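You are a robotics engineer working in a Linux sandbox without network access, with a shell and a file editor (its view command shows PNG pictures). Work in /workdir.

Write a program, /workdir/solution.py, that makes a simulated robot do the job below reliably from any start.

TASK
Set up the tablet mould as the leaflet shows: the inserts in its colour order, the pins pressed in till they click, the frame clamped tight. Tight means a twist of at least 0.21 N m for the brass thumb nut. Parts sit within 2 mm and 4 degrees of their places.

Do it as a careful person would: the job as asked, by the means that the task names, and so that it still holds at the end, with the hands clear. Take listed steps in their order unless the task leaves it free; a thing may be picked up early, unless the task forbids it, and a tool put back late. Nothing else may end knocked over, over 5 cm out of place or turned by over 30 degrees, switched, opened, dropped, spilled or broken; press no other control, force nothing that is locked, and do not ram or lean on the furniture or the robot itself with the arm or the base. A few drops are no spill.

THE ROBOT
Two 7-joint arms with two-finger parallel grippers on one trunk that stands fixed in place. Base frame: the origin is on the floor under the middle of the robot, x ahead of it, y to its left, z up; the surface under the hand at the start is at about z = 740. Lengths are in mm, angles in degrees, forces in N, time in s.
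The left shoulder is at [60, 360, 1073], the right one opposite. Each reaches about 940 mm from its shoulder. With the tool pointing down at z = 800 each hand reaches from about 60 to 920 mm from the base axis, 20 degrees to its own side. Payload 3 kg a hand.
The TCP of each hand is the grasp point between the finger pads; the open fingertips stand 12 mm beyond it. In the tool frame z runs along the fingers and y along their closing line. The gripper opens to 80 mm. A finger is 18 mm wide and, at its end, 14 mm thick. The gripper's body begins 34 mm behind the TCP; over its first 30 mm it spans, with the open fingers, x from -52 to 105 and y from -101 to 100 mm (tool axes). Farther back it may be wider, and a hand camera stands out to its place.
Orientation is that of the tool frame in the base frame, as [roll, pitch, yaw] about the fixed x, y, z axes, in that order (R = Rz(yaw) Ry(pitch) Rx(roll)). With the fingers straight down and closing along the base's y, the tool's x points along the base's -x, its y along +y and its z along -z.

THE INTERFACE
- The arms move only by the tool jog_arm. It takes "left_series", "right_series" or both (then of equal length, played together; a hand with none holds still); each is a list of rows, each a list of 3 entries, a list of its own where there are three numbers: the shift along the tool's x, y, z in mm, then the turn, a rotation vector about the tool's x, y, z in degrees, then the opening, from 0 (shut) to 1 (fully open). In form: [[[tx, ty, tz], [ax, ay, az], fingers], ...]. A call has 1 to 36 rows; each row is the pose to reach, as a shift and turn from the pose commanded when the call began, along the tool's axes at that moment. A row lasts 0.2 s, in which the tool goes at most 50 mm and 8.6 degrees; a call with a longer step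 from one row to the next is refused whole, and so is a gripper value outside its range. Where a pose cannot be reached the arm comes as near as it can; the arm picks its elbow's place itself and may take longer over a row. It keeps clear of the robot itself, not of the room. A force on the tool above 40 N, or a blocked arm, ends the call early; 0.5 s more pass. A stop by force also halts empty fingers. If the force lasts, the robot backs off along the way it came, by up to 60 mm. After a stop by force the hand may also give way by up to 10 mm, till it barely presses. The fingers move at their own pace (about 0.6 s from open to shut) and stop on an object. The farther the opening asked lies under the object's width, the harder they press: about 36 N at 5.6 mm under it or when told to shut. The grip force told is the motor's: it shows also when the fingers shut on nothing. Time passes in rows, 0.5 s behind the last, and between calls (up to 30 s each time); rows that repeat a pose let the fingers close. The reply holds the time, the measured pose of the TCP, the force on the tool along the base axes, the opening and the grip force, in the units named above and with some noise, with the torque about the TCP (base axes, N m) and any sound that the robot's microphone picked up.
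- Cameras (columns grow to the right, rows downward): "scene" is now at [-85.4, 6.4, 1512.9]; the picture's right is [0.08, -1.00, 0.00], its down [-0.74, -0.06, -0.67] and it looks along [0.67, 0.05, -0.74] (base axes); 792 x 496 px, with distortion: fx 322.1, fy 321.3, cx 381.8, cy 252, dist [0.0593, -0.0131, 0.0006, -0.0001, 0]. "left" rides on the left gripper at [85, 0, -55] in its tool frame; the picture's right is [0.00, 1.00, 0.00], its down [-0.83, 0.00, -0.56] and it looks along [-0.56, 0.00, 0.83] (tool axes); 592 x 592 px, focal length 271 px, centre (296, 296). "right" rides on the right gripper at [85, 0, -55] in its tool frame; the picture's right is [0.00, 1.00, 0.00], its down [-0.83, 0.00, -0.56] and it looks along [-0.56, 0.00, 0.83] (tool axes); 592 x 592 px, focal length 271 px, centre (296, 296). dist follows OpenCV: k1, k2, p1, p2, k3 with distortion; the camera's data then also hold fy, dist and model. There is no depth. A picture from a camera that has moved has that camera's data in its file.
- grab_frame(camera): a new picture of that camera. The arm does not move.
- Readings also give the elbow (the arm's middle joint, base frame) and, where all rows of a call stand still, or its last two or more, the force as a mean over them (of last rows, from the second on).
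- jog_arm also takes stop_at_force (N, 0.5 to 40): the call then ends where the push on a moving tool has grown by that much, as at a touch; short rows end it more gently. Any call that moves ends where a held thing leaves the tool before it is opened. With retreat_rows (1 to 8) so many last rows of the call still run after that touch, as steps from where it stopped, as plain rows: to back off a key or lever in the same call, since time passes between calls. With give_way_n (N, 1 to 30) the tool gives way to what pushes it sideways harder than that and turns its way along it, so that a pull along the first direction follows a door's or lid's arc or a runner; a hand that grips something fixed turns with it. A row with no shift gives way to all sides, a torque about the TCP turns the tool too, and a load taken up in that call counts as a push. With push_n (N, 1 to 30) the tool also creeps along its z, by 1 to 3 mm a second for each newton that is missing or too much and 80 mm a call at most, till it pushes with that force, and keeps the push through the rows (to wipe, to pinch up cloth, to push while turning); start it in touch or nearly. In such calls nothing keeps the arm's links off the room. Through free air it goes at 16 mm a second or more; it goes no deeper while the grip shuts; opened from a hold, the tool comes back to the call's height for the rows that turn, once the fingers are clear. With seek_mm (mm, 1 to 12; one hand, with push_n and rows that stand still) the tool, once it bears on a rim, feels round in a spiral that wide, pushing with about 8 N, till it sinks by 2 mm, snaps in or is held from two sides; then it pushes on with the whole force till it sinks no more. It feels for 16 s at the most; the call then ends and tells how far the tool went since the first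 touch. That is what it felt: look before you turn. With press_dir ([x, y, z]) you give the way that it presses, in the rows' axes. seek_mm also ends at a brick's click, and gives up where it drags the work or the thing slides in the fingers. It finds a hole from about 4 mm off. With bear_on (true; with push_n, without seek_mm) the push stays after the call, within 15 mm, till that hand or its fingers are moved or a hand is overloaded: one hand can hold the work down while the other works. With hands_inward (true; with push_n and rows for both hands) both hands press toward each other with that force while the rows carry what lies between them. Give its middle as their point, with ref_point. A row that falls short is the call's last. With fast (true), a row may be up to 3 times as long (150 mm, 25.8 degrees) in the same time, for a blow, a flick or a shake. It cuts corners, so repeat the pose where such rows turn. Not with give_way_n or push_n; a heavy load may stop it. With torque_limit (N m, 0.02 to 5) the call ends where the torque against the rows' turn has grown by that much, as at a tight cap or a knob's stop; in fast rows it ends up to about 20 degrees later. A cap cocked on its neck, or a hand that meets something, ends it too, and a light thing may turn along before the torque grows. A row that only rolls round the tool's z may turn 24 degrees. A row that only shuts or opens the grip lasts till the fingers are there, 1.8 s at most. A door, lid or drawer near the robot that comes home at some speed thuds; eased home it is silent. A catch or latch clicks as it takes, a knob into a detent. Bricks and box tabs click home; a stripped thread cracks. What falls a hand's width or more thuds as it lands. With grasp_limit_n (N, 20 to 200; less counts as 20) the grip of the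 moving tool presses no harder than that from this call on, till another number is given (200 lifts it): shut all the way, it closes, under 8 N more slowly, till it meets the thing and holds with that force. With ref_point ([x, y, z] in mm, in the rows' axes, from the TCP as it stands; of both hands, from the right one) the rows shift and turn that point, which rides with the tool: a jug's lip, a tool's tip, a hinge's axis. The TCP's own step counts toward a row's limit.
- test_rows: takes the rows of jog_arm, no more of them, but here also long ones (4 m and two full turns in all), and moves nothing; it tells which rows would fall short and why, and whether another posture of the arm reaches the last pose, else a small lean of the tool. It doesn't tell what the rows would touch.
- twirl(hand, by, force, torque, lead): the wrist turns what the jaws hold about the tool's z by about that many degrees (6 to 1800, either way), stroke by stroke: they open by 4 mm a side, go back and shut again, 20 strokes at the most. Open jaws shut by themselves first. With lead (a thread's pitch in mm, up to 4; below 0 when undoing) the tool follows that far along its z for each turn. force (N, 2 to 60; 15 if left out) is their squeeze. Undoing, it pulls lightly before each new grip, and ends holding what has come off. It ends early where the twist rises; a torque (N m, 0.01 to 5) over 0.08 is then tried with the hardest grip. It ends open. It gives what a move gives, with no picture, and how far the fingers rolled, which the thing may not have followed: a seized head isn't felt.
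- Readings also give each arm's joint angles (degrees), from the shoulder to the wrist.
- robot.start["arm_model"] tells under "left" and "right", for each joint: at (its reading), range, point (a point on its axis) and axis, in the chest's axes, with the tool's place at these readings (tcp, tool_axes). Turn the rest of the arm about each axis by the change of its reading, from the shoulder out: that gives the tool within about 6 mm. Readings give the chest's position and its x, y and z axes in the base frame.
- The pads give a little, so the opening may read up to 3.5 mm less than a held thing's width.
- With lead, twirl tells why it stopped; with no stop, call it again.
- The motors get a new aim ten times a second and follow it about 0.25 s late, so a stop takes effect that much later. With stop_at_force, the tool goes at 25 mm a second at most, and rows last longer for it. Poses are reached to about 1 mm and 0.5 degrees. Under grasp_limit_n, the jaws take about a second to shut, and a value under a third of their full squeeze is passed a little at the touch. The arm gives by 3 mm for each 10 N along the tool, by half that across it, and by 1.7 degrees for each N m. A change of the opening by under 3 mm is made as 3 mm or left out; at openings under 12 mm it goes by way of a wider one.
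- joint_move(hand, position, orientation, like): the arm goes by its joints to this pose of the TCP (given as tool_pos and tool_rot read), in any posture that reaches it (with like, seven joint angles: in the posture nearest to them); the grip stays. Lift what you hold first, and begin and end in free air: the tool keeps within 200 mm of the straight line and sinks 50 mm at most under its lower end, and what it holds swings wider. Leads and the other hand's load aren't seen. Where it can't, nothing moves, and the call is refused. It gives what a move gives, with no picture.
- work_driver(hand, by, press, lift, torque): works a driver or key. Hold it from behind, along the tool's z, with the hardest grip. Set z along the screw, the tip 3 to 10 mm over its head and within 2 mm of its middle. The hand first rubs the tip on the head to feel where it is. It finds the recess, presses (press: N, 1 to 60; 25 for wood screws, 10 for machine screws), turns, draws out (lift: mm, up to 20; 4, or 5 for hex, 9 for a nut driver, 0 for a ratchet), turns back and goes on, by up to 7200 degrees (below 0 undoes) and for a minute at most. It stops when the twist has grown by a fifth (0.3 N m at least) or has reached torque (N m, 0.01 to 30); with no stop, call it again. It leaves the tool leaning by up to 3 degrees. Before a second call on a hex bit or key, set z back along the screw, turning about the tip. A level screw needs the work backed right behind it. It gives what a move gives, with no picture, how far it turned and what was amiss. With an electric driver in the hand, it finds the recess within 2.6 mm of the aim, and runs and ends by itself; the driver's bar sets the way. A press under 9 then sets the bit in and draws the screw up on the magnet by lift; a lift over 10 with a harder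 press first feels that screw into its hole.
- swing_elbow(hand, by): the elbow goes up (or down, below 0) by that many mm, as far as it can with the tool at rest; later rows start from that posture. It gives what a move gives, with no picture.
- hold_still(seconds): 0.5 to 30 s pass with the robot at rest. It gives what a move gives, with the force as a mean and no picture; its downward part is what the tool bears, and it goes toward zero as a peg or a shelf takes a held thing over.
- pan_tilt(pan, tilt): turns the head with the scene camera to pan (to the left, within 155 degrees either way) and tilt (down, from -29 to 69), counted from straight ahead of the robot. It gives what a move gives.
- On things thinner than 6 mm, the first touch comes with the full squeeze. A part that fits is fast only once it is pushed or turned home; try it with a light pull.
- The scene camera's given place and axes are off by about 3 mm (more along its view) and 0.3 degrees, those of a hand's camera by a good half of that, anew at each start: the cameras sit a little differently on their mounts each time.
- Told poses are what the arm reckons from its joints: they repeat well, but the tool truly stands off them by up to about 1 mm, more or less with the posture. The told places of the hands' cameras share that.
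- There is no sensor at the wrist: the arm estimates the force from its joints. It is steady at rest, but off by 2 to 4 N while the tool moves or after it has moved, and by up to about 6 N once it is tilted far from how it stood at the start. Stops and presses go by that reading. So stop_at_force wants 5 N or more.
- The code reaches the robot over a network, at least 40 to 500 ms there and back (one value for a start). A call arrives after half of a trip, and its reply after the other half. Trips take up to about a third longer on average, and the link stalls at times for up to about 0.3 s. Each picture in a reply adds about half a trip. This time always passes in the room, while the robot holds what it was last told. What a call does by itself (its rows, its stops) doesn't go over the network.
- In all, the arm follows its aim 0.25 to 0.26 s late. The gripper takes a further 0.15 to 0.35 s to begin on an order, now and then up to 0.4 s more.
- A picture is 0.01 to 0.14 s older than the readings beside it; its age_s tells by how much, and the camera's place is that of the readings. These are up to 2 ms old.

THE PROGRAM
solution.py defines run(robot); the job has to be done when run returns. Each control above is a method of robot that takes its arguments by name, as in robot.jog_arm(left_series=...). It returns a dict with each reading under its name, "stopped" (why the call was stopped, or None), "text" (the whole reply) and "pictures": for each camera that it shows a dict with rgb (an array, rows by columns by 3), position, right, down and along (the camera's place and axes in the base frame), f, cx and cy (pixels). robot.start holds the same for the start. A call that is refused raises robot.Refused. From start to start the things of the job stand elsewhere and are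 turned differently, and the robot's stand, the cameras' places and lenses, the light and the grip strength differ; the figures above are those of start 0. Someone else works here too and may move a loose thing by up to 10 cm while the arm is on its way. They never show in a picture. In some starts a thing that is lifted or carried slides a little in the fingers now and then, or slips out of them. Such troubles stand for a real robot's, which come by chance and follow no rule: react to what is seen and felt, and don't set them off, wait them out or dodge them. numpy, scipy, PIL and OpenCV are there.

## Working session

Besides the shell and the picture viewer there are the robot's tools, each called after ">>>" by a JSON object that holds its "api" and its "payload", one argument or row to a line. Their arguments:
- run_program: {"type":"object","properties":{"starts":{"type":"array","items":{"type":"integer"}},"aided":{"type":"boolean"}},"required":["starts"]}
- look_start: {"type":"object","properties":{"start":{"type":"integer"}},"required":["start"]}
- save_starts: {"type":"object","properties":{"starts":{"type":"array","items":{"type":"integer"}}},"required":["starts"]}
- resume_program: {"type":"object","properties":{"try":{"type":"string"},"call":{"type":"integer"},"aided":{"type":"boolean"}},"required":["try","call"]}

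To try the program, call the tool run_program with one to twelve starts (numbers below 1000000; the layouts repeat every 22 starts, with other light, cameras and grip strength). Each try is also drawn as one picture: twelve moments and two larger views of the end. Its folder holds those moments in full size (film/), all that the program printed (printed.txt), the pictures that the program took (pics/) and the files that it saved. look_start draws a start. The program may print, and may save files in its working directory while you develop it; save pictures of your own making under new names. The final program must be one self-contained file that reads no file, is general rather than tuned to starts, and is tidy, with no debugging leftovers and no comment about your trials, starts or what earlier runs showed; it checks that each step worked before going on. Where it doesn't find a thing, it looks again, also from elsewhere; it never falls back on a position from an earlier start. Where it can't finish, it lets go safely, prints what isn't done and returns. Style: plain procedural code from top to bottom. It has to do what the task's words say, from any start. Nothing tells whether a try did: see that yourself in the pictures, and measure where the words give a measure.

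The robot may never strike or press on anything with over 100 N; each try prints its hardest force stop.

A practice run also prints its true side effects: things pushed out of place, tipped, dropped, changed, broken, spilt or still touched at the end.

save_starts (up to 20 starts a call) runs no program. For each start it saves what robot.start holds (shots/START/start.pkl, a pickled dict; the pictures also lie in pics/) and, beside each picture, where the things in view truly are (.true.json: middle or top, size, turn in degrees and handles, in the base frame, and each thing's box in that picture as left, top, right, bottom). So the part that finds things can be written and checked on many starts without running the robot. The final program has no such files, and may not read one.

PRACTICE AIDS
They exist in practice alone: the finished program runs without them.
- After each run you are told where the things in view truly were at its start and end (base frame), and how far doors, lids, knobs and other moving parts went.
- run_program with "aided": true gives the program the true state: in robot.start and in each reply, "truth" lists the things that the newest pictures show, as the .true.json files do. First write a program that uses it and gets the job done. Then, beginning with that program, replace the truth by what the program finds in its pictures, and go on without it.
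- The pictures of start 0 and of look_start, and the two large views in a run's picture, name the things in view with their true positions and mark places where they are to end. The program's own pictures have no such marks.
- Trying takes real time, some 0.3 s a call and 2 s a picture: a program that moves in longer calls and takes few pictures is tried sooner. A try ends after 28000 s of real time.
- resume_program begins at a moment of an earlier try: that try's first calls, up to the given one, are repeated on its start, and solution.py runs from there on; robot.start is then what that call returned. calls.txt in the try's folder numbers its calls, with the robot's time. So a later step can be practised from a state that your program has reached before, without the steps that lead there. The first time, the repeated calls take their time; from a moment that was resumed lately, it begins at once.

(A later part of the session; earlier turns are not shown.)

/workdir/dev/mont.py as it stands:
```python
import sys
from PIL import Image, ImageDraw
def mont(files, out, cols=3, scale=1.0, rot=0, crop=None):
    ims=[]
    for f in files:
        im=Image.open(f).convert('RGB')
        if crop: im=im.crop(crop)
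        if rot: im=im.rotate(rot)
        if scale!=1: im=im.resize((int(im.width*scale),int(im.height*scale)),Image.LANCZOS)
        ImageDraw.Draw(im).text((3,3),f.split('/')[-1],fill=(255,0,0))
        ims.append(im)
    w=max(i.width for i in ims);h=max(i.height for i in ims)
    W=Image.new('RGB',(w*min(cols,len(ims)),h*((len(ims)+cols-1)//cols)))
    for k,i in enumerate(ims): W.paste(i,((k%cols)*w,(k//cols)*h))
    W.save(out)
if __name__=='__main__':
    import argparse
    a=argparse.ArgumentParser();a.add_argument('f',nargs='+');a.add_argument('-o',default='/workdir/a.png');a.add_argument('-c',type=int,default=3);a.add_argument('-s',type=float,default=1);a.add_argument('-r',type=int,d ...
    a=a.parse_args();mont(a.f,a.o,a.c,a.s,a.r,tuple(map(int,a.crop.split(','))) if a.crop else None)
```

View /workdir/a.png

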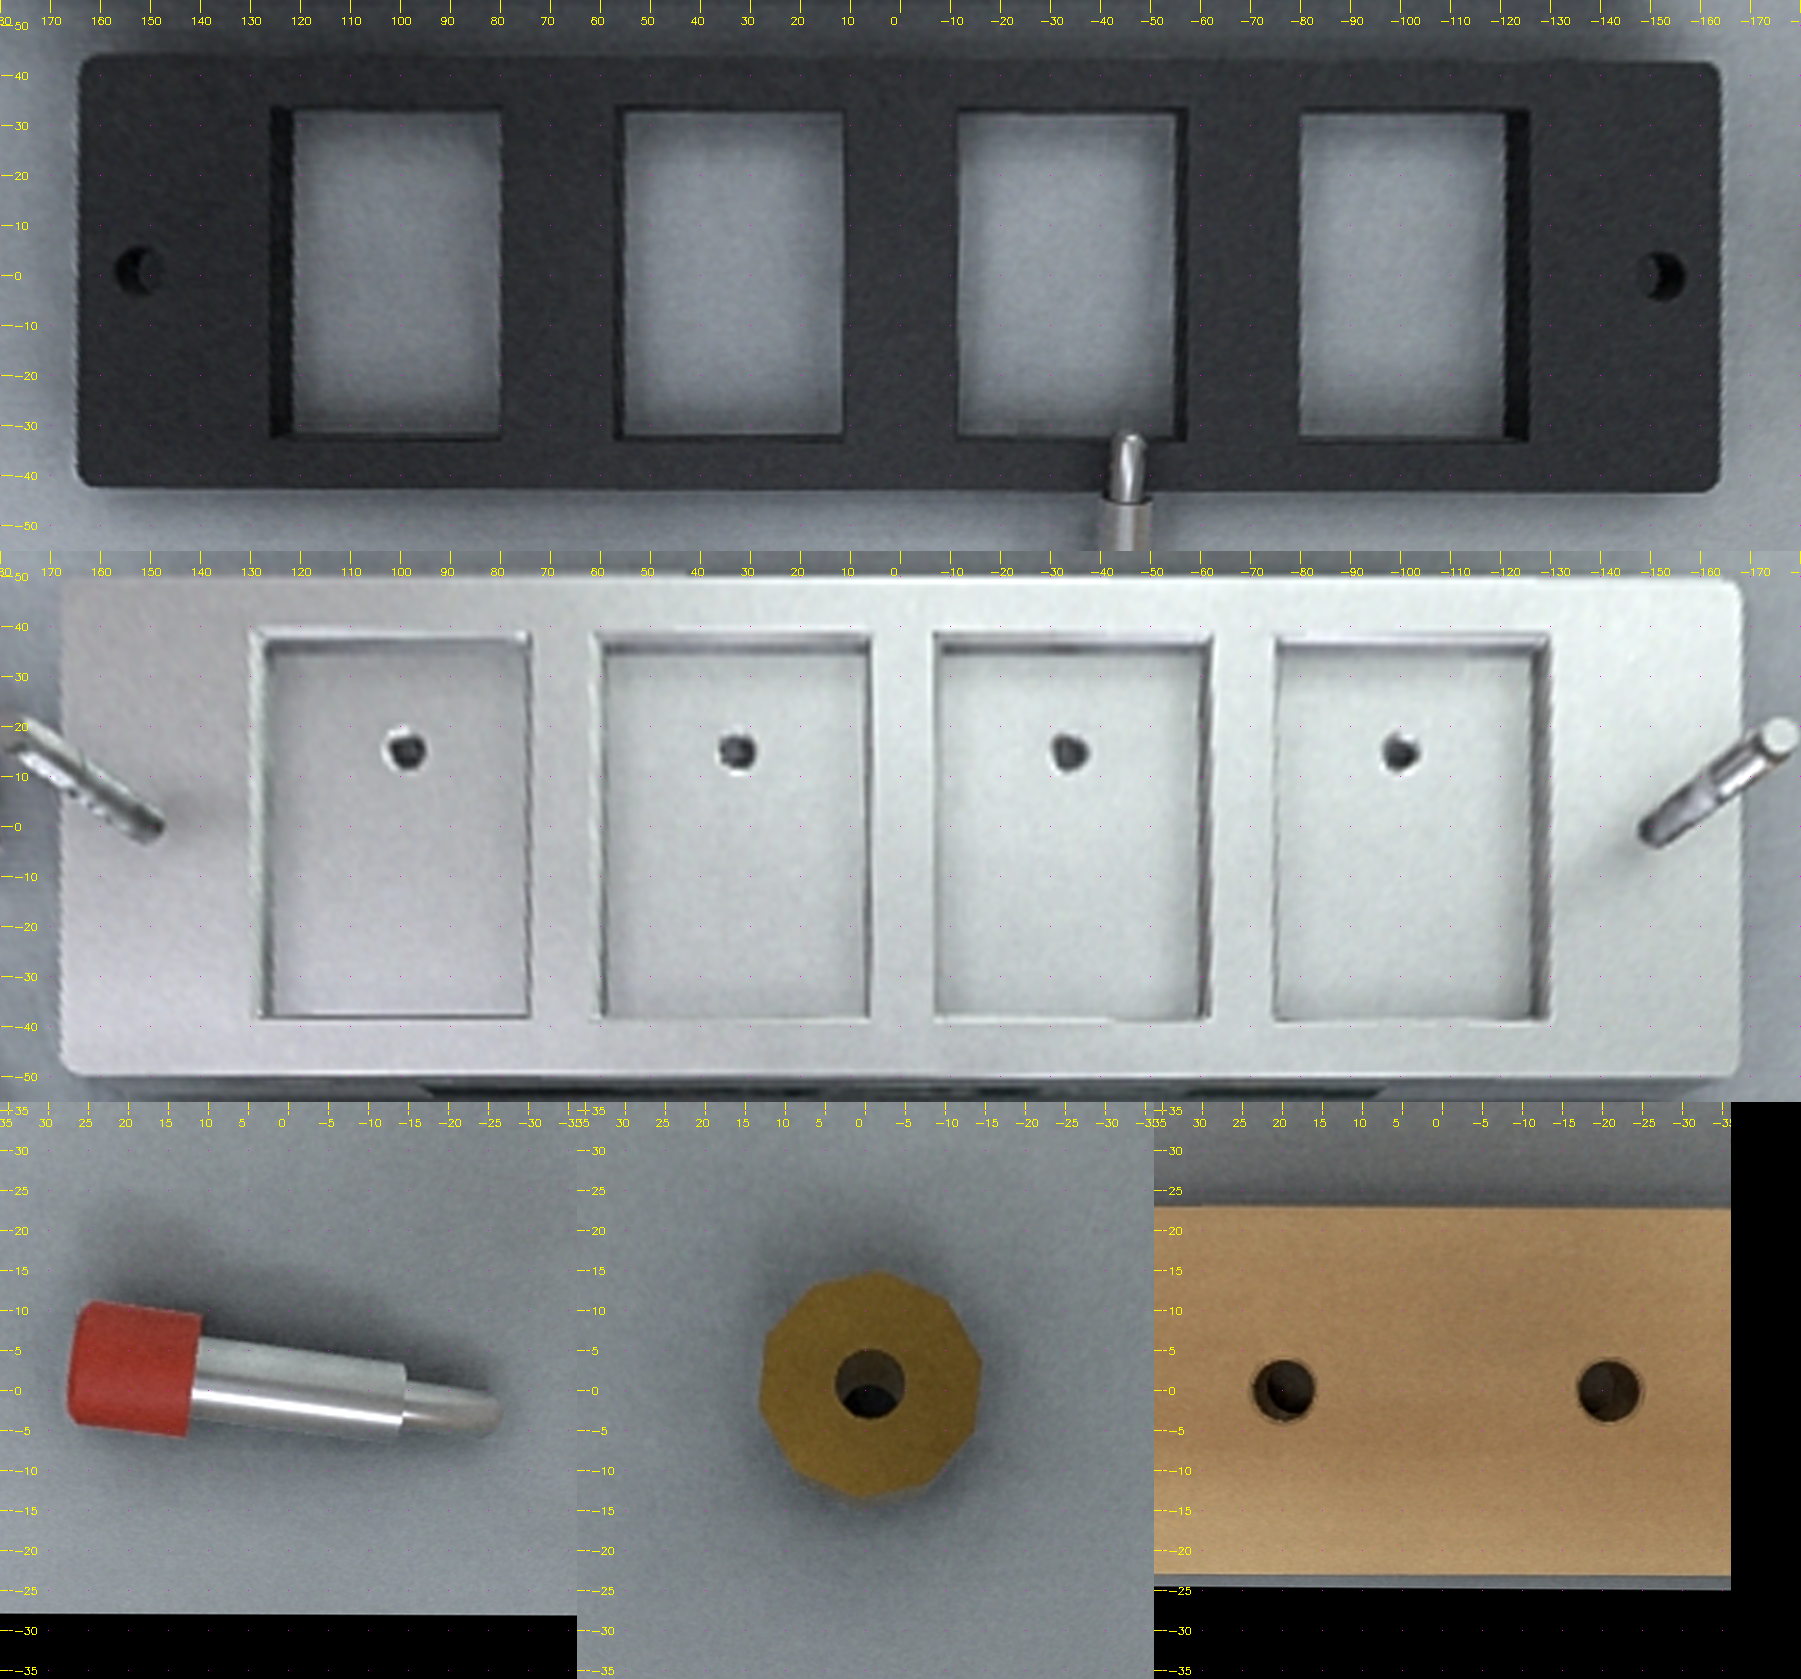

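View /workdir/b.png

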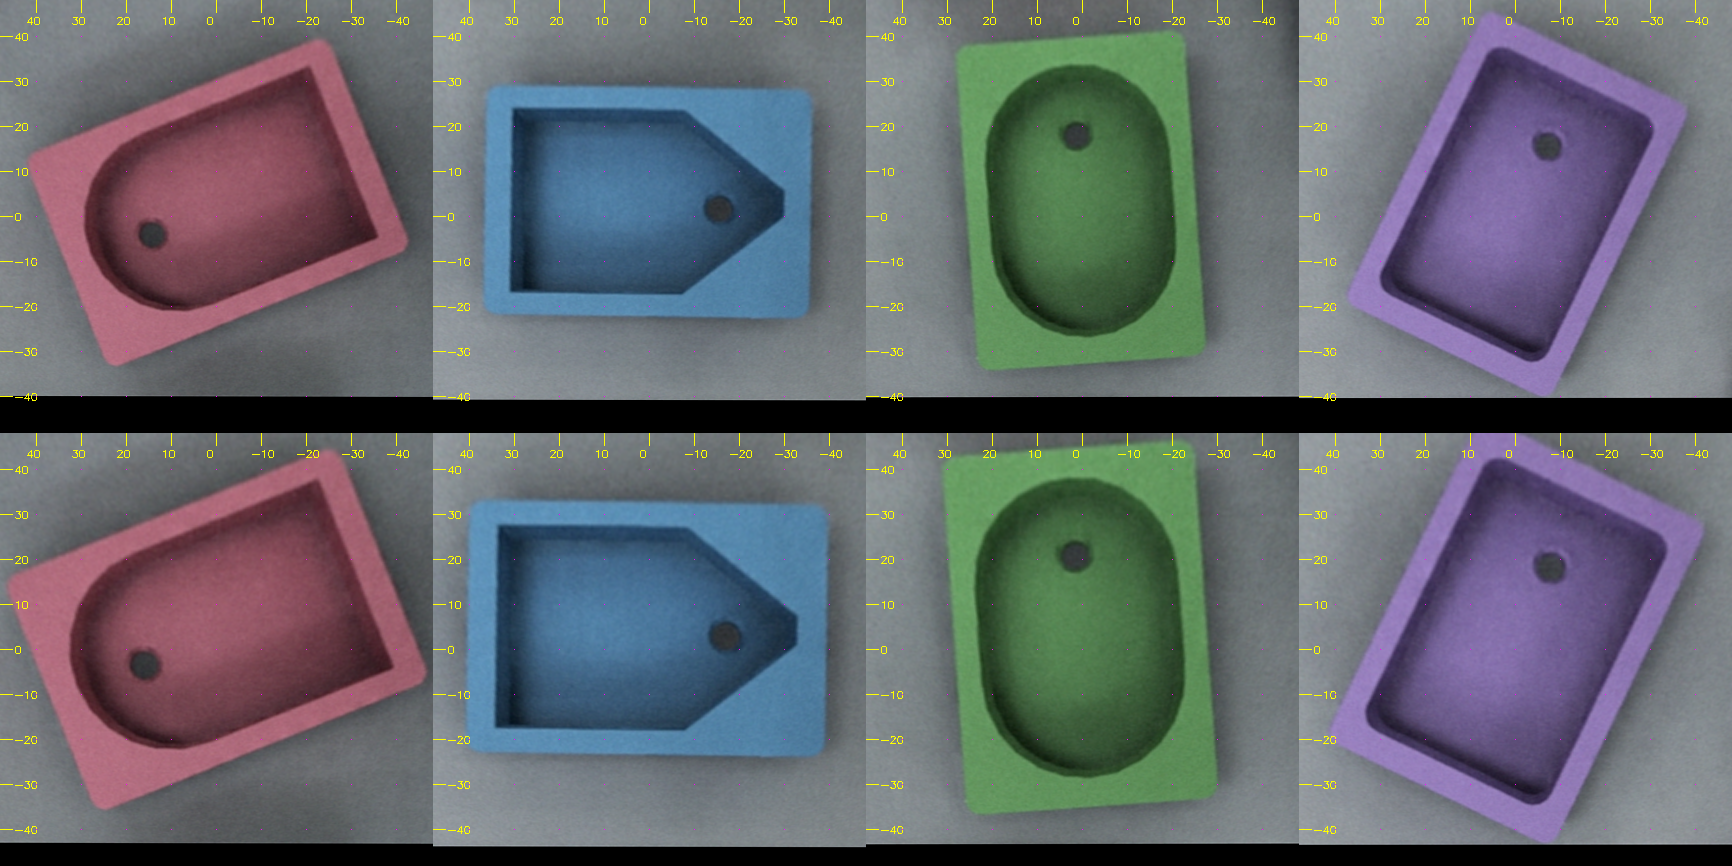

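```bash
cd /workdir/dev; cat > lib0.py <<'EOF'
import numpy as np, cv2, time, pickle
from scipy.spatial.transform import Rotation as Rot
np.set_printoptions(precision=1, suppress=True, linewidth=160)
S = {}
SIDE = {'left': 1, 'right': -1}
def upd(r):
    if 'left_tool_pos' in r: S['r'] = r
    if 'truth' in r: S['truth'] = r['truth']
    return r
def pose(h):
    r = S['r']
    return np.array(r[h+'_tool_pos'], float), Rot.from_euler('xyz', r[h+'_tool_rot'], degrees=True).as_matrix()
def Rz(a): return Rot.from_euler('z', a, degrees=True).as_matrix()
def Ry(a): return Rot.from_euler('y', a, degrees=True).as_matrix()
def Rx(a): return Rot.from_euler('x', a, degrees=True).as_matrix()
DOWN = np.diag([-1., 1, -1]); Z=np.array([0,0,1.])
def down(yaw=0, lean=0):
    return Rz(yaw) @ DOWN @ Ry(-lean)
def split(R):
    ax = np.cross(-Z, R[:,2]); n=np.linalg.norm(ax)
    sw = ax/max(n,1e-9)*np.arctan2(n,-R[2,2])
    T = Rot.from_rotvec(-sw).as_matrix()@R@DOWN
    return sw, np.degrees(np.arctan2(T[1,0],T[0,0]))
def az(h,p): return np.degrees(np.arctan2(p[1]-360*SIDE[h],p[0]-60))
def near(a,b): return a+360*np.round((b-a)/360)
def rows_to(h, p, R, g, step=45, astep=8):
    p0, R0 = pose(h); p=np.array(p,float)
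    s0,y0=split(R0); s1,y1=split(R)
    y0=near(y0,az(h,p0)+SIDE[h]*S['r'][h+'_joint angles'][6])
    y1=near(y1,az(h,p)-45*SIDE[h])
    n = int(max(1, np.ceil(np.linalg.norm(p-p0)/step), np.ceil(np.hypot(np.degrees(np.linalg.norm(s1-s0)),y1-y0)/astep)))
    rows=[]
    for k in range(1,n+1):
        t=k/n
        Rk=Rot.from_rotvec(s0+(s1-s0)*t).as_matrix()@down(y0+(y1-y0)*t)
        rows.append([(R0.T@(p-p0)*t).tolist(), Rot.from_matrix(R0.T@Rk).as_rotvec(degrees=True).tolist(), g])
    return rows
STD=None
def extra(r):
    return {k:v for k,v in r.items() if k not in S['robot'].start and k not in('truth','pictures') and 'joints allow' not in k}
def rep(h,r,tag):
    print(tag, h[0], pose(h)[0], 'F', r[h+'_contact_force'], 'T', r[h+'_ft_torque'], 'w', r[h+'_gripper_width'], r[h+'_finger_force'], r['stopped'] or '', 't', r['time_s'], extra(r) or '')
def move(h, p, R=None, g=None, step=45, hold=1, quiet=False, **kw):
    if R is None: R = pose(h)[1]
    if g is None: g = S.get('g'+h, 80)
    S['g'+h] = g
    rows = rows_to(h, p, R, g/80, step)
    rows = rows + [rows[-1]]*hold
    r = upd(S['robot'].jog_arm(**{h+'_series': rows[:36]}, **kw))
    if len(rows) > 36 and not r['stopped']: return move(h, p, R, g, step, hold, quiet, **kw)
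    p1, R1 = pose(h)
    e=np.linalg.norm(Rot.from_matrix(R1.T@R).as_rotvec(degrees=True))
    if not quiet or e>1 or np.linalg.norm(p1-p)>2 or r['stopped']: rep(h,r,f'move err {p1-p} {e:.1f}')
    return r
def go(h,p,R=None,g=None,**kw): return move(h,p,R,g,quiet=True,**kw)
def grip(h,g,**kw):
    S['g'+h]=g
    r=upd(S['robot'].jog_arm(**{h+'_series':[[[0,0,0],[0,0,0],g/80]]},**kw)); rep(h,r,'grip'); return r
def pic(c):
    r = upd(S['robot'].grab_frame(camera=c))
    return r['pictures'][c]
def init(robot):
    S['robot'] = robot; S['r'] = robot.start; S['truth']=robot.start.get('truth')
    for h in SIDE: S['g'+h]=80 if robot.start[h+'_finger_force']<5 else 0
def things(name):
    return [t for t in S['truth'] if name in t['name']]
def show(name):
    for t in things(name): print('   ',t['name'],t['centre'],t['yaw'],t['tilt'])
def u(a): return np.array([np.cos(np.radians(a)),np.sin(np.radians(a)),0])
EOF
cat > e3.py <<'EOF'
def run(robot):
    init(robot)
    T={t['name'].split()[0]:t for t in S['truth']}
    car=np.array(T['aluminium']['centre']); cy=T['aluminium']['yaw']+90
    h='left'
    go('right',[550,-300,950],down())
    # touch the table
    go(h,[600,440,780],down(),0)
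    move(h,[600,440,745],stop_at_force=5,step=3)
    go(h,[600,440,830])
    for k,(n,mode) in enumerate([('arched','len'),('pointed','wid'),('oval','wall'),('oblong','wid')]):
        c=np.array(T[n]['centre']); a=T[n]['yaw']+90
        off={'len':-90,'wid':0,'wall':0}[mode]; o=-23.5 if mode=='wall' else 0
        g={'len':80,'wid':70,'wall':18}[mode]
        P=c+o*u(a+90); z=760
        go(h,[P[0],P[1],830],down(a+off),g)
        move(h,[P[0],P[1],z],step=15,stop_at_force=10)
        grip(h,0,grasp_limit_n=40)
        move(h,[P[0],P[1],830]); pic(h); show(n)
        Q=car+(102-68*k)*u(cy+90)+o*u(cy+90)
        go(h,[Q[0],Q[1],830],down(cy+off))
        go(h,[Q[0],Q[1],z+28]); pic(h)
        move(h,[Q[0],Q[1],z+10],step=2,stop_at_force=8)
        grip(h,{'len':80,'wid':55,'wall':12}[mode])
        move(h,[Q[0],Q[1],830],step=15); pic(h); show(n); show('carrier')
EOF
cat lib0.py e3.py > ../solution.py
```

```text
(no output)
```

>>> {"api": "run_program", "payload": {
  "starts": [0],
  "aided": true
}}

```text
start 0: the program ran to its end; ended at 79 s after 52 calls; force stops 1, the hardest at 40 N; side effects: none; picture: runs/006_start0/film.png
truly, at the start (base frame, mm): aluminium mould carrier middle [674.0, 8.0, 767.0], turned -90.0 degrees; arched mould insert middle [687.0, 247.0, 749.0], turned 22.0 degrees; pointed mould insert middle [536.0, 347.0, 749.0], turned 179.0 degrees; oval mould insert middle [593.0, 233.0, 749.0], turned -86.0 degrees; oblong mould insert middle [740.0, 347.0, 749.0], turned -116.0 degrees; clamp frame middle [565.0, -5.0, 745.0], turned -90.0 degrees; core pin middle [488.0, 34.0, 746.0], turned 17.0 degrees; core pin middle [836.0, -213.0, 746.0], turned 60.0 degrees; core pin middle [685.0, -368.0,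 746.0], turned -90.0 degrees; core pin middle [509.0, -49.0, 751.0], turned -161.0 degrees; brass thumb nut middle [755.0, -269.0, 748.0], turned 48.0 degrees; brass thumb nut middle [780.0, -98.0, 748.0], turned 117.0 degrees; pin block middle [570.0, -285.0, 750.0], turned -90.0 degrees; wax macaron middle [580.0, -445.0, 750.0], turned -90.0 degrees; tablet mould leaflet middle [929.0, 45.0, 873.0], turned -84.0 degrees; wax heart middle [681.0, -450.0, 749.0], turned -78.0 degrees
truly, at the end (base frame, mm): aluminium mould carrier middle [674.0, 8.0, 767.0], turned -90.0 degrees; arched mould insert middle [674.0, 110.0, 763.0], turned -90.0 degrees; pointed mould insert middle [674.0, 42.0, 763.0], turned -90.0 degrees; oval mould insert middle [674.0, -26.0, 765.0], turned -90.0 degrees; oblong mould insert middle [674.0, -94.0, 763.0], turned -90.0 degrees; clamp frame middle [565.0, -5.0, 745.0], turned -90.0 degrees; core pin middle [488.0, 34.0, 746.0], turned 17.0 degrees; core pin middle [836.0, -213.0, 746.0], turned 60.0 degrees; core pin middle [685.0, -368.0, 746.0], turned -90.0 degrees; core pin middle [509.0, -49.0, 751.0], turned -161.0 degrees; brass thumb nut middle [755.0, -269.0, 748.0], turned 48.0 degrees; brass thumb nut middle [780.0, -98.0, 748.0], turned 117.0 degrees; pin block middle [570.0, -285.0, 750.0], turned -90.0 degrees; wax macaron middle [580.0, -445.0, 750.0], turned -90.0 degrees; tablet mould leaflet middle [929.0, 45.0, 873.0], turned -84.0 degrees; wax heart middle [681.0, -450.0, 749.0], turned -78.0 degrees
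truly, parts that move: pink gift box inner wall turns from 90 (shut) to 0 (open) degrees: 0 at the start, 0 to 0 on the way, 0 at the end
.0 0
move err [-0.1 -0.6  8.8] 0.1 l [673.9 -50.1 778.8] F [0.4, -0.6, 1.8] T [0.03, 0.16, 0.09] w 4.0 35.7 stopped in row 9 (left hand): the force on the tool changed by as much as was asked; the commanded pose now lies on the row's line, as far along as the tool got t 57.5 {'stops so far': '1, the hardest at 40 N', 'stopped in row 9 (left hand)': "the force on the tool changed by as much as was asked; the commanded pose now lies on the row's line, as far along as the tool got"}
grip l [673.9 -50.1 778.8] F [1.4, -0.1, 0.6] T [-0.07, 0.12, 0.06] w 12.0 0.1  t 58.6 {'left_mean force': [1.15, -0.1, 0.92], 'right_mean force': [0.42, -0.81, -0.18], 'stops so far': '1, the hardest at 40 N'}
move err [-0.3  0.3 -0.1] 0.0 l [673.7 -49.2 829.9] F [1.6, -0.9, 0.9] T [-0.02, 0.13, -0.07] w 12.0 0.1  t 60.2 {'stops so far': '1, the hardest at 40 N'}
    oval mould insert [674.0, -26.0, 765.0] -90.0 4
    aluminium mould carrier [674.0, 8.0, 767.0] -90.0 0
move err [-0.4  0.4 -0.8] 0.0 l [739.6 347.4 759.2] F [1.5, -0.6, 0.9] T [-0.01, 0.12, 0.03] w 70.5 0.0  t 66.6 {'stops so far': '1, the hardest at 40 N'}
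grip l [739.6 347.4 759.6] F [1.0, -0.7, 1.1] T [-0.02, 0.05, -0.02] w 43.5 33.6  t 68.7 {'left_mean force': [1.03, -0.65, 1.32], 'right_mean force': [0.48, -0.12, -0.07], 'stops so far': '1, the hardest at 40 N'}
move err [-0.3  0.4 -0.3] 0.3 l [739.7 347.4 829.7] F [1.9, -0.4, 1.3] T [0.0, 0.25, -0.03] w 43.5 33.9  t 69.9 {'stops so far': '1, the hardest at 40 N'}
    oblong mould insert [740.0, 347.0, 819.0] -116.0 0
move err [ 0.2 -0.2  8.7] 0.1 l [674.2 -94.2 778.7] F [-0.7, 0.4, 1.8] T [-0.19, -0.03, 0.01] w 43.5 32.9 stopped in row 8 (left hand): the force on the tool changed by as much as was asked; the commanded pose now lies on the row's line, as far along as the tool got t 76.1 {'stops so far': '1, the hardest at 40 N', 'stopped in row 8 (left hand)': "the force on the tool changed by as much as was asked; the commanded pose now lies on the row's line, as far along as the tool got"}
grip l [675.  -92.8 780. ] F [-1.5, 4.1, 4.0] T [-0.32, -0.05, -0.14] w 53.8 0.0  t 77.2 {'left_mean force': [-1.41, 3.02, 3.4], 'right_mean force': [-0.24, -0.66, -1.56], 'stops so far': '1, the hardest at 40 N'}
move err [-1.  -1.3 -2. ] 0.4 l [673.  -95.3 828. ] F [1.4, 0.4, 1.2] T [-0.09, 0.13, 0.07] w 54.5 0.1  t 78.8 {'stops so far': '1, the hardest at 40 N'}
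    oblong mould insert [674.0, -94.0, 763.0] -90.0 0
    aluminium mould carrier [674.0, 8.0, 767.0] -90.0 0
```

```bash
cd /workdir; cut -c1-260 $(ls -d runs/* | tail -1)/printed.txt
```

```text
move err [-0.3  0.1  8.5] 0.0 l [599.7 440.1 753.5] F [2.9, 0.1, 1.1] T [-0.02, 0.25, -0.09] w 9.7 1.5 stopped in row 11 (left hand): the force on the tool passed its limit at 40 N (the readings are from after the stop); the commanded pose is now the measured 
move err [0.1 0.1 0. ] 0.1 l [687.1 247.1 760. ] F [0.5, 0.7, 2.0] T [-0.18, 0.08, 0.06] w 79.6 0.1  t 13.0 {'stops so far': '1, the hardest at 40 N'}
grip l [687.3 247.1 760.4] F [0.5, 0.2, 1.9] T [-0.1, 0.11, 0.06] w 63.3 33.9  t 14.7 {'left_mean force': [0.5, 0.4, 2.13], 'right_mean force': [0.06, -2.07, -0.47], 'stops so far': '1, the hardest at 40 N'}
move err [-0.2  0.3  0.1] 0.2 l [686.8 247.3 830.1] F [0.1, -0.6, 1.0] T [-0.03, 0.07, -0.05] w 63.3 33.9  t 16.0 {'stops so far': '1, the hardest at 40 N'}
    arched mould insert [686.0, 247.0, 819.0] 22.0 1
move err [-0.3 -0.4  4.5] 0.1 l [673.7 109.6 774.5] F [1.6, -1.6, 1.7] T [-0.07, 0.09, 0.14] w 63.3 33.7 stopped in row 10 (left hand): the force on the tool changed by as much as was asked; the commanded pose now lies on the row's line, as far along as the to
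grip l [673.8 109.9 774.4] F [1.2, -0.8, 1.8] T [-0.01, 0.12, 0.17] w 80.0 0.1  t 24.2 {'left_mean force': [1.23, -0.92, 1.97], 'right_mean force': [0.25, -2.39, 0.87], 'stops so far': '1, the hardest at 40 N'}
move err [0.4 0.  0.1] 0.0 l [674.4 110.  830.1] F [1.6, -0.4, 1.0] T [-0.09, 0.09, -0.01] w 80.0 0.0  t 25.8 {'stops so far': '1, the hardest at 40 N'}
    arched mould insert [674.0, 110.0, 763.0] -90.0 0
    aluminium mould carrier [674.0, 8.0, 767.0] -90.0 0
move err [0.1 0.1 0. ] 0.0 l [536.1 347.1 760. ] F [0.9, 0.7, 2.2] T [-0.05, 0.1, 0.03] w 69.9 0.1  t 31.6 {'stops so far': '1, the hardest at 40 N'}
grip l [536.2 346.9 760. ] F [0.7, 0.2, 1.6] T [-0.02, 0.05, 0.0] w 44.5 35.1  t 33.5 {'left_mean force': [0.89, 0.41, 1.9], 'right_mean force': [-0.95, -0.88, 0.63], 'stops so far': '1, the hardest at 40 N'}
move err [-0.7  0.2 -0.5] 0.0 l [535.3 347.2 829.5] F [2.0, -1.6, -0.2] T [0.08, 0.23, 0.05] w 44.5 35.5  t 34.6 {'stops so far': '1, the hardest at 40 N'}
    pointed mould insert [535.0, 348.0, 819.0] 179.0 0
move err [0.  0.1 8. ] 0.3 l [674.   42.1 778. ] F [-1.5, -0.4, 2.9] T [-0.05, 0.13, 0.08] w 44.5 35.8 stopped in row 8 (left hand): the force on the tool changed by as much as was asked; the commanded pose now lies on the row's line, as far along as the tool 
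grip l [674.   42.1 778. ] F [0.3, -0.7, 1.8] T [-0.09, 0.15, 0.03] w 55.5 0.2  t 42.3 {'left_mean force': [-0.03, -0.67, 1.95], 'right_mean force': [-0.1, -1.41, -0.69], 'stops so far': '1, the hardest at 40 N'}
move err [0.8 0.4 0. ] 0.0 l [674.8  42.4 830. ] F [-0.2, 0.0, 0.4] T [-0.02, -0.01, 0.09] w 55.5 0.1  t 43.9 {'stops so far': '1, the hardest at 40 N'}
    pointed mould insert [674.0, 42.0, 765.0] -90.0 4
    aluminium mould carrier [674.0, 8.0, 767.0] -90.0 0
move err [-0.5  0.4 -0.1] 0.2 l [594.1 210.  759.9] F [0.5, -0.6, 1.5] T [0.04, 0.08, 0.12] w 18.4 0.0  t 49.3 {'stops so far': '1, the hardest at 40 N'}
grip l [594.1 210.1 759.9] F [0.2, -0.7, 1.2] T [0.06, 0.09, 0.1] w 4.0 36.3  t 50.5 {'left_mean force': [0.37, -0.73, 1.36], 'right_mean force': [0.95, -0.94, -1.29], 'stops so far': '1, the hardest at 40 N'}
move err [ 0.8 -0.4 -0.1] 0.1 l [595.4 209.2 829.9] F [1.6, -0.7, -0.4] T [0.05, 0.32, -0.18] w 4.0 36.1  t 51.6 {'stops so far': '1, the hardest at 40 N'}
    oval mould insert [595.0, 233.0, 819.0] -86.0 0
move err [-0.1 -0.6  8.8] 0.1 l [673.9 -50.1 778.8] F [0.4, -0.6, 1.8] T [0.03, 0.16, 0.09] w 4.0 35.7 stopped in row 9 (left hand): the force on the tool changed by as much as was asked; the commanded pose now lies on the row's line, as far along as the tool 
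grip l [673.9 -50.1 778.8] F [1.4, -0.1, 0.6] T [-0.07, 0.12, 0.06] w 12.0 0.1  t 58.6 {'left_mean force': [1.15, -0.1, 0.92], 'right_mean force': [0.42, -0.81, -0.18], 'stops so far': '1, the hardest at 40 N'}
move err [-0.3  0.3 -0.1] 0.0 l [673.7 -49.2 829.9] F [1.6, -0.9, 0.9] T [-0.02, 0.13, -0.07] w 12.0 0.1  t 60.2 {'stops so far': '1, the hardest at 40 N'}
    oval mould insert [674.0, -26.0, 765.0] -90.0 4
    aluminium mould carrier [674.0, 8.0, 767.0] -90.0 0
move err [-0.4  0.4 -0.8] 0.0 l [739.6 347.4 759.2] F [1.5, -0.6, 0.9] T [-0.01, 0.12, 0.03] w 70.5 0.0  t 66.6 {'stops so far': '1, the hardest at 40 N'}
grip l [739.6 347.4 759.6] F [1.0, -0.7, 1.1] T [-0.02, 0.05, -0.02] w 43.5 33.6  t 68.7 {'left_mean force': [1.03, -0.65, 1.32], 'right_mean force': [0.48, -0.12, -0.07], 'stops so far': '1, the hardest at 40 N'}
move err [-0.3  0.4 -0.3] 0.3 l [739.7 347.4 829.7] F [1.9, -0.4, 1.3] T [0.0, 0.25, -0.03] w 43.5 33.9  t 69.9 {'stops so far': '1, the hardest at 40 N'}
    oblong mould insert [740.0, 347.0, 819.0] -116.0 0
move err [ 0.2 -0.2  8.7] 0.1 l [674.2 -94.2 778.7] F [-0.7, 0.4, 1.8] T [-0.19, -0.03, 0.01] w 43.5 32.9 stopped in row 8 (left hand): the force on the tool changed by as much as was asked; the commanded pose now lies on the row's line, as far along as the to
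grip l [675.  -92.8 780. ] F [-1.5, 4.1, 4.0] T [-0.32, -0.05, -0.14] w 53.8 0.0  t 77.2 {'left_mean force': [-1.41, 3.02, 3.4], 'right_mean force': [-0.24, -0.66, -1.56], 'stops so far': '1, the hardest at 40 N'}
move err [-1.  -1.3 -2. ] 0.4 l [673.  -95.3 828. ] F [1.4, 0.4, 1.2] T [-0.09, 0.13, 0.07] w 54.5 0.1  t 78.8 {'stops so far': '1, the hardest at 40 N'}
    oblong mould insert [674.0, -94.0, 763.0] -90.0 0
    aluminium mould carrier [674.0, 8.0, 767.0] -90.0 0
```

```bash
cd /workdir; P=runs/006_start0/pics; python3 dev/mont.py $(ls $P/0*_left.png | sed -n '2,7p') -r 180 --crop 0,200,592,592 -s 1.0
```

```text
(no output)
```

View /workdir/a.png

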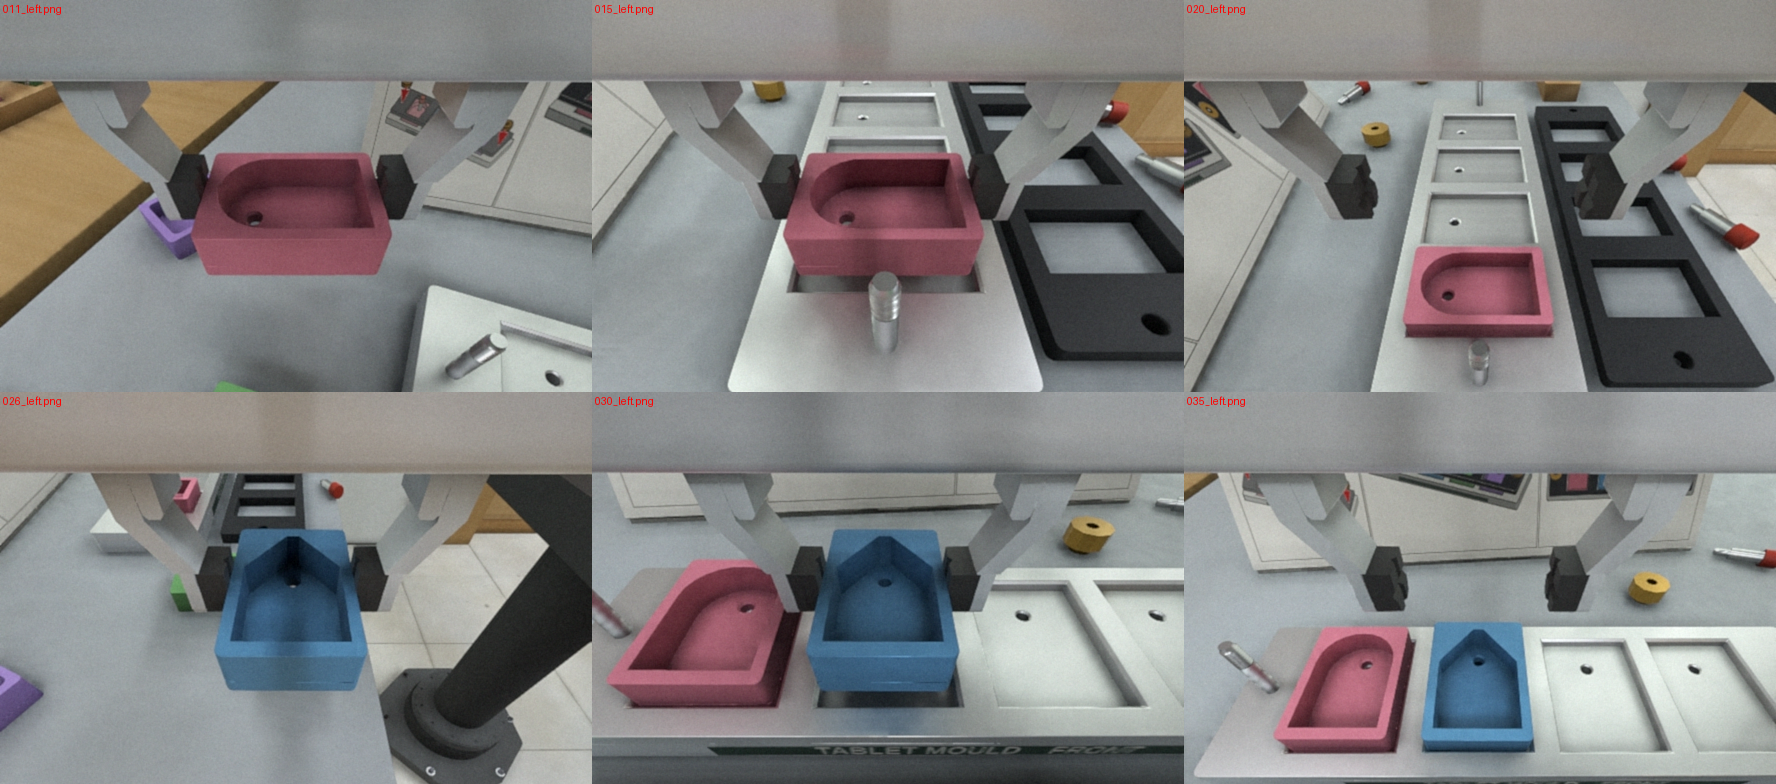

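```bash
cd /workdir/dev; python3 - <<'EOF'
s=open('lib0.py').read()
s=s.replace("and 'joints allow' not in k}","and 'joints allow' not in k and not k.startswith('stop') and 'mean force' not in k}")
s=s.replace("r['stopped'] or '', 't'","(r['stopped'] or '')[:110].replace('the force on the tool',''), 't'")
s=s.replace("if k not in S['robot'].start and","if k not in BASE and").replace("STD=None","BASE={'text','time_s','chest position','chest axes','head pan, tilt'}|{h+k for h in SIDE for k in ('_tool_pos','_tool_rot','_contact_force','_ft_torque','_gripper_width','_finger_force','_joint angles','_elbow')}")
s=s.replace("S['g'+h]=80 if robot.start[h+'_finger_force']<5 else 0","S['g'+h]=min(80,robot.start[h+'_gripper_width']) if robot.start[h+'_finger_force']<5 else 0")
s+='''
def press(h,n,rows=5,**kw):
    r=upd(S['robot'].jog_arm(**{h+'_series':[[[0,0,0],[0,0,0],S['g'+h]/80]]*rows},push_n=n,**kw)); rep(h,r,'press'); return r
'''
open('lib0.py','w').write(s)
EOF
cat > e4.py <<'EOF'
def run(robot):
    init(robot)
    h='left'
    for y in (-26,42,110):
        go(h,[674,y,800],down(),40)
        go(h,[674,y,791])
        press(h,18,10)
        go(h,[674,y,810])
    pic(h); show('insert')
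    go(h,[560,300,900])
    A,B='right','left'
    c=np.array([685,-368.5,746]); a=-97
    P=c+4*u(a)
    go(A,[P[0],P[1],820],down(a+180),30)
    move(A,[P[0],P[1],753],step=10)
    grip(A,0,grasp_limit_n=40)
    go(A,[P[0],P[1],850]); pic(A); show('pin')
    RA=down(90,60); PA=np.array([560,-20,870.])
    move(A,PA,RA); print(S['r'][A+'_joint angles'])
    d=RA@np.array([np.cos(np.radians(6.5)),0,np.sin(np.radians(6.5))])
    G=PA+RA[:,2]*6.9-d*24
    RB=down(-90,53.5)
    PB=G-RB[:,2]*3
    move(B,PB-RB[:,2]*60,RB,35); print(S['r'][B+'_joint angles'])
    pic(B); pic(A); show('pin')
    move(B,PB,step=10)
    pic(B); pic(A); pic('scene')
    grip(B,0,grasp_limit_n=60)
    grip(A,30)
    move(A,PA-RA[:,2]*60,step=15)
    pic(B); pic(A); show('pin')
EOF
cat lib0.py e4.py > ../solution.py
```

```text
(no output)
```

>>> {"api": "resume_program", "payload": {
  "try": "006_start0",
  "call": 52,
  "aided": true
}}

```text
start 0: the program crashed; ended at 106 s after 19 calls; force stops 1, the hardest at 40 N; side effects: gang core2 is still touched; picture: runs/007_start0/film.png
truly, at the start (base frame, mm): aluminium mould carrier middle [674.0, 8.0, 767.0], turned -90.0 degrees; arched mould insert middle [687.0, 247.0, 749.0], turned 22.0 degrees; pointed mould insert middle [536.0, 347.0, 749.0], turned 179.0 degrees; oval mould insert middle [593.0, 233.0, 749.0], turned -86.0 degrees; oblong mould insert middle [740.0, 347.0, 749.0], turned -116.0 degrees; clamp frame middle [565.0, -5.0, 745.0], turned -90.0 degrees; core pin middle [488.0, 34.0, 746.0], turned 17.0 degrees; core pin middle [836.0, -213.0, 746.0], turned 60.0 degrees; core pin middle [685.0, -368.0, 746.0], turned -90.0 degrees; core pin middle [509.0, -49.0, 751.0], turned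 -161.0 degrees; brass thumb nut middle [755.0, -269.0, 748.0], turned 48.0 degrees; brass thumb nut middle [780.0, -98.0, 748.0], turned 117.0 degrees; pin block middle [570.0, -285.0, 750.0], turned -90.0 degrees; wax macaron middle [580.0, -445.0, 750.0], turned -90.0 degrees; tablet mould leaflet middle [929.0, 45.0, 873.0], turned -84.0 degrees; wax heart middle [681.0, -450.0, 749.0], turned -78.0 degrees
truly, at the end (base frame, mm): aluminium mould carrier middle [674.0, 7.0, 767.0], turned -90.0 degrees; arched mould insert middle [674.0, 110.0, 763.0], turned -90.0 degrees; pointed mould insert middle [674.0, 42.0, 763.0], turned -90.0 degrees; oval mould insert middle [674.0, -26.0, 763.0], turned -90.0 degrees; oblong mould insert middle [674.0, -94.0, 763.0], turned -90.0 degrees; clamp frame middle [565.0, -5.0, 745.0], turned -90.0 degrees; core pin middle [488.0, 34.0, 746.0], turned 17.0 degrees; core pin middle [836.0, -213.0, 746.0], turned 60.0 degrees; core pin middle [686.0, -367.0, 844.0], turned -59.0 degrees; core pin middle [509.0, -49.0, 751.0], turned -161.0 degrees; brass thumb nut middle [755.0, -269.0, 748.0], turned 48.0 degrees; brass thumb nut middle [780.0, -98.0, 748.0], turned 117.0 degrees; wax heart middle [681.0, -450.0, 749.0], turned -78.0 degrees; wax macaron middle [580.0, -445.0, 750.0], turned -90.0 degrees; pin block middle [570.0, -285.0, 750.0], turned -90.0 degrees; pink gift box inner wall middle [650.0, -524.0, 741.0], turned to 0.0 degrees (shut 90.0, open 0.0)
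truly, parts that move: pink gift box inner wall turns from 90 (shut) to 0 (open) degrees: 0 at the start, 0 to 0 on the way, 0 at the end
press l [674.  -26.6 783.5] F [-6.7, 5.1, 18.9] T [0.03, 0.29, -0.04] w 39.7 0.5  t 83.6 
move err [ 0.2  0.3 -8.8] 0.1 l [674.2 -25.7 801.2] F [1.4, 0.7, 1.4] T [-0.06, 0.11, -0.13] w 39.5 0.2  t 84.6 
press l [675.   42.3 783.3] F [-3.5, 3.5, 17.2] T [0.07, 0.23, 0.07] w 39.5 0.1  t 89.7 
move err [-0.7 -0.3 -9.4] 0.2 l [673.3  41.7 800.6] F [0.6, -0.5, 0.8] T [-0.07, 0.06, -0.09] w 39.5 0.0  t 90.6 
press l [674.2 109.9 783. ] F [-6.2, 2.7, 17.9] T [0.04, 0.29, 0.1] w 39.5 0.1  t 95.3 
move err [-0.3  0.3 -8. ] 0.1 l [673.7 110.3 802. ] F [1.4, -0.9, 0.6] T [0.1, 0.1, -0.09] w 39.5 0.1  t 96.3 
    arched mould insert [674.0, 110.0, 763.0] -90.0 0
    pointed mould insert [674.0, 42.0, 763.0] -90.0 0
    oval mould insert [674.0, -26.0, 763.0] -90.0 0
    oblong mould insert [674.0, -94.0, 763.0] -90.0 0
move err [-0.3 -0.2  0. ] 0.1 r [ 684.2 -372.7  753. ] F [-0.6, -1.3, 0.3] T [0.09, -0.06, -0.03] w 29.8 0.1  t 103.5 
grip r [ 684.2 -372.7  752.9] F [-0.6, -1.1, 0.5] T [0.07, -0.05, -0.04] w 8.7 35.9  t 104.9 
    core pin [488.0, 34.0, 746.0] 17.0 84
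    core pin [836.0, -213.0, 746.0] 60.0 84
    core pin [686.0, -367.0, 844.0] -59.0 84
    core pin [509.0, -49.0, 751.0] -161.0 98
    pin block [570.0, -285.0, 750.0] -90.0 0
Traceback (most recent call last):
  File "solution.py", line 89, in run
    go(A,[P[0],P[1],850]); pic(A); show('pin')
                                   ~~~~^^^^^^^
  File "solution.py", line 68, in show
    for t in things(name): print('   ',t['name'],t['centre'],t['yaw'],t['tilt'])
                                                             ~^^^^^^^
KeyError: 'yaw'
```

```bash
cd /workdir; R=$(ls -d runs/* | tail -1); cut -c1-230 $R/printed.txt | head -22;  python3 dev/mont.py $(ls $R/pics/0*t.png | tail -7) $(ls $R/pics/0*scene.png | tail -1) -r 180 -c 4 -s 0.7
```

```text
press l [674.  -26.6 783.5] F [-6.7, 5.1, 18.9] T [0.03, 0.29, -0.04] w 39.7 0.5  t 83.6 
move err [ 0.2  0.3 -8.8] 0.1 l [674.2 -25.7 801.2] F [1.4, 0.7, 1.4] T [-0.06, 0.11, -0.13] w 39.5 0.2  t 84.6 
press l [675.   42.3 783.3] F [-3.5, 3.5, 17.2] T [0.07, 0.23, 0.07] w 39.5 0.1  t 89.7 
move err [-0.7 -0.3 -9.4] 0.2 l [673.3  41.7 800.6] F [0.6, -0.5, 0.8] T [-0.07, 0.06, -0.09] w 39.5 0.0  t 90.6 
press l [674.2 109.9 783. ] F [-6.2, 2.7, 17.9] T [0.04, 0.29, 0.1] w 39.5 0.1  t 95.3 
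move err [-0.3  0.3 -8. ] 0.1 l [673.7 110.3 802. ] F [1.4, -0.9, 0.6] T [0.1, 0.1, -0.09] w 39.5 0.1  t 96.3 
    arched mould insert [674.0, 110.0, 763.0] -90.0 0
    pointed mould insert [674.0, 42.0, 763.0] -90.0 0
    oval mould insert [674.0, -26.0, 763.0] -90.0 0
    oblong mould insert [674.0, -94.0, 763.0] -90.0 0
move err [-0.3 -0.2  0. ] 0.1 r [ 684.2 -372.7  753. ] F [-0.6, -1.3, 0.3] T [0.09, -0.06, -0.03] w 29.8 0.1  t 103.5 
grip r [ 684.2 -372.7  752.9] F [-0.6, -1.1, 0.5] T [0.07, -0.05, -0.04] w 8.7 35.9  t 104.9 
    core pin [488.0, 34.0, 746.0] 17.0 84
    core pin [836.0, -213.0, 746.0] 60.0 84
    core pin [686.0, -367.0, 844.0] -59.0 84
    core pin [509.0, -49.0, 751.0] -161.0 98
    pin block [570.0, -285.0, 750.0] -90.0 0
Traceback (most recent call last):
```

View /workdir/a.png

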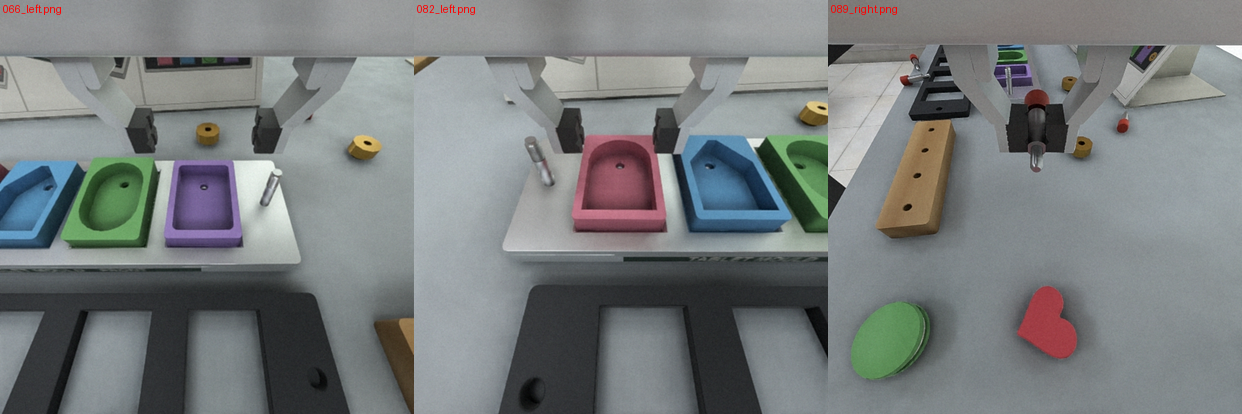

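```bash
cd /workdir/dev; tail -2 ../runs/007_start0/calls.txt; sed -i "s/if name in t\['name'\]\]/if name in t['name'] and 'yaw' in t]/" lib0.py
cat > e4.py <<'EOF'
def run(robot):
    init(robot)
    A,B='right','left'
    RA=down(90,60); PA=np.array([560,-20,870.])
    move(A,PA,RA); print(S['r'][A+'_joint angles'])
    d=RA@np.array([np.cos(np.radians(6.5)),0,np.sin(np.radians(6.5))])
    G=PA+RA[:,2]*6.9-d*24
    RB=down(-90,53.5)
    PB=G-RB[:,2]*3
    move(B,PB-RB[:,2]*60,RB,35); print(S['r'][B+'_joint angles'])
    pic(B); pic(A)
    move(B,PB,step=10)
    pic(B); pic(A); pic('scene')
    grip(B,0,grasp_limit_n=60)
    grip(A,30)
    move(A,PA-RA[:,2]*60,step=15)
    pic(B); pic(A); show('core')
EOF
cat lib0.py e4.py > ../solution.py
```

```text
70 106.2 s jog_arm
71 106.3 s grab_frame
```

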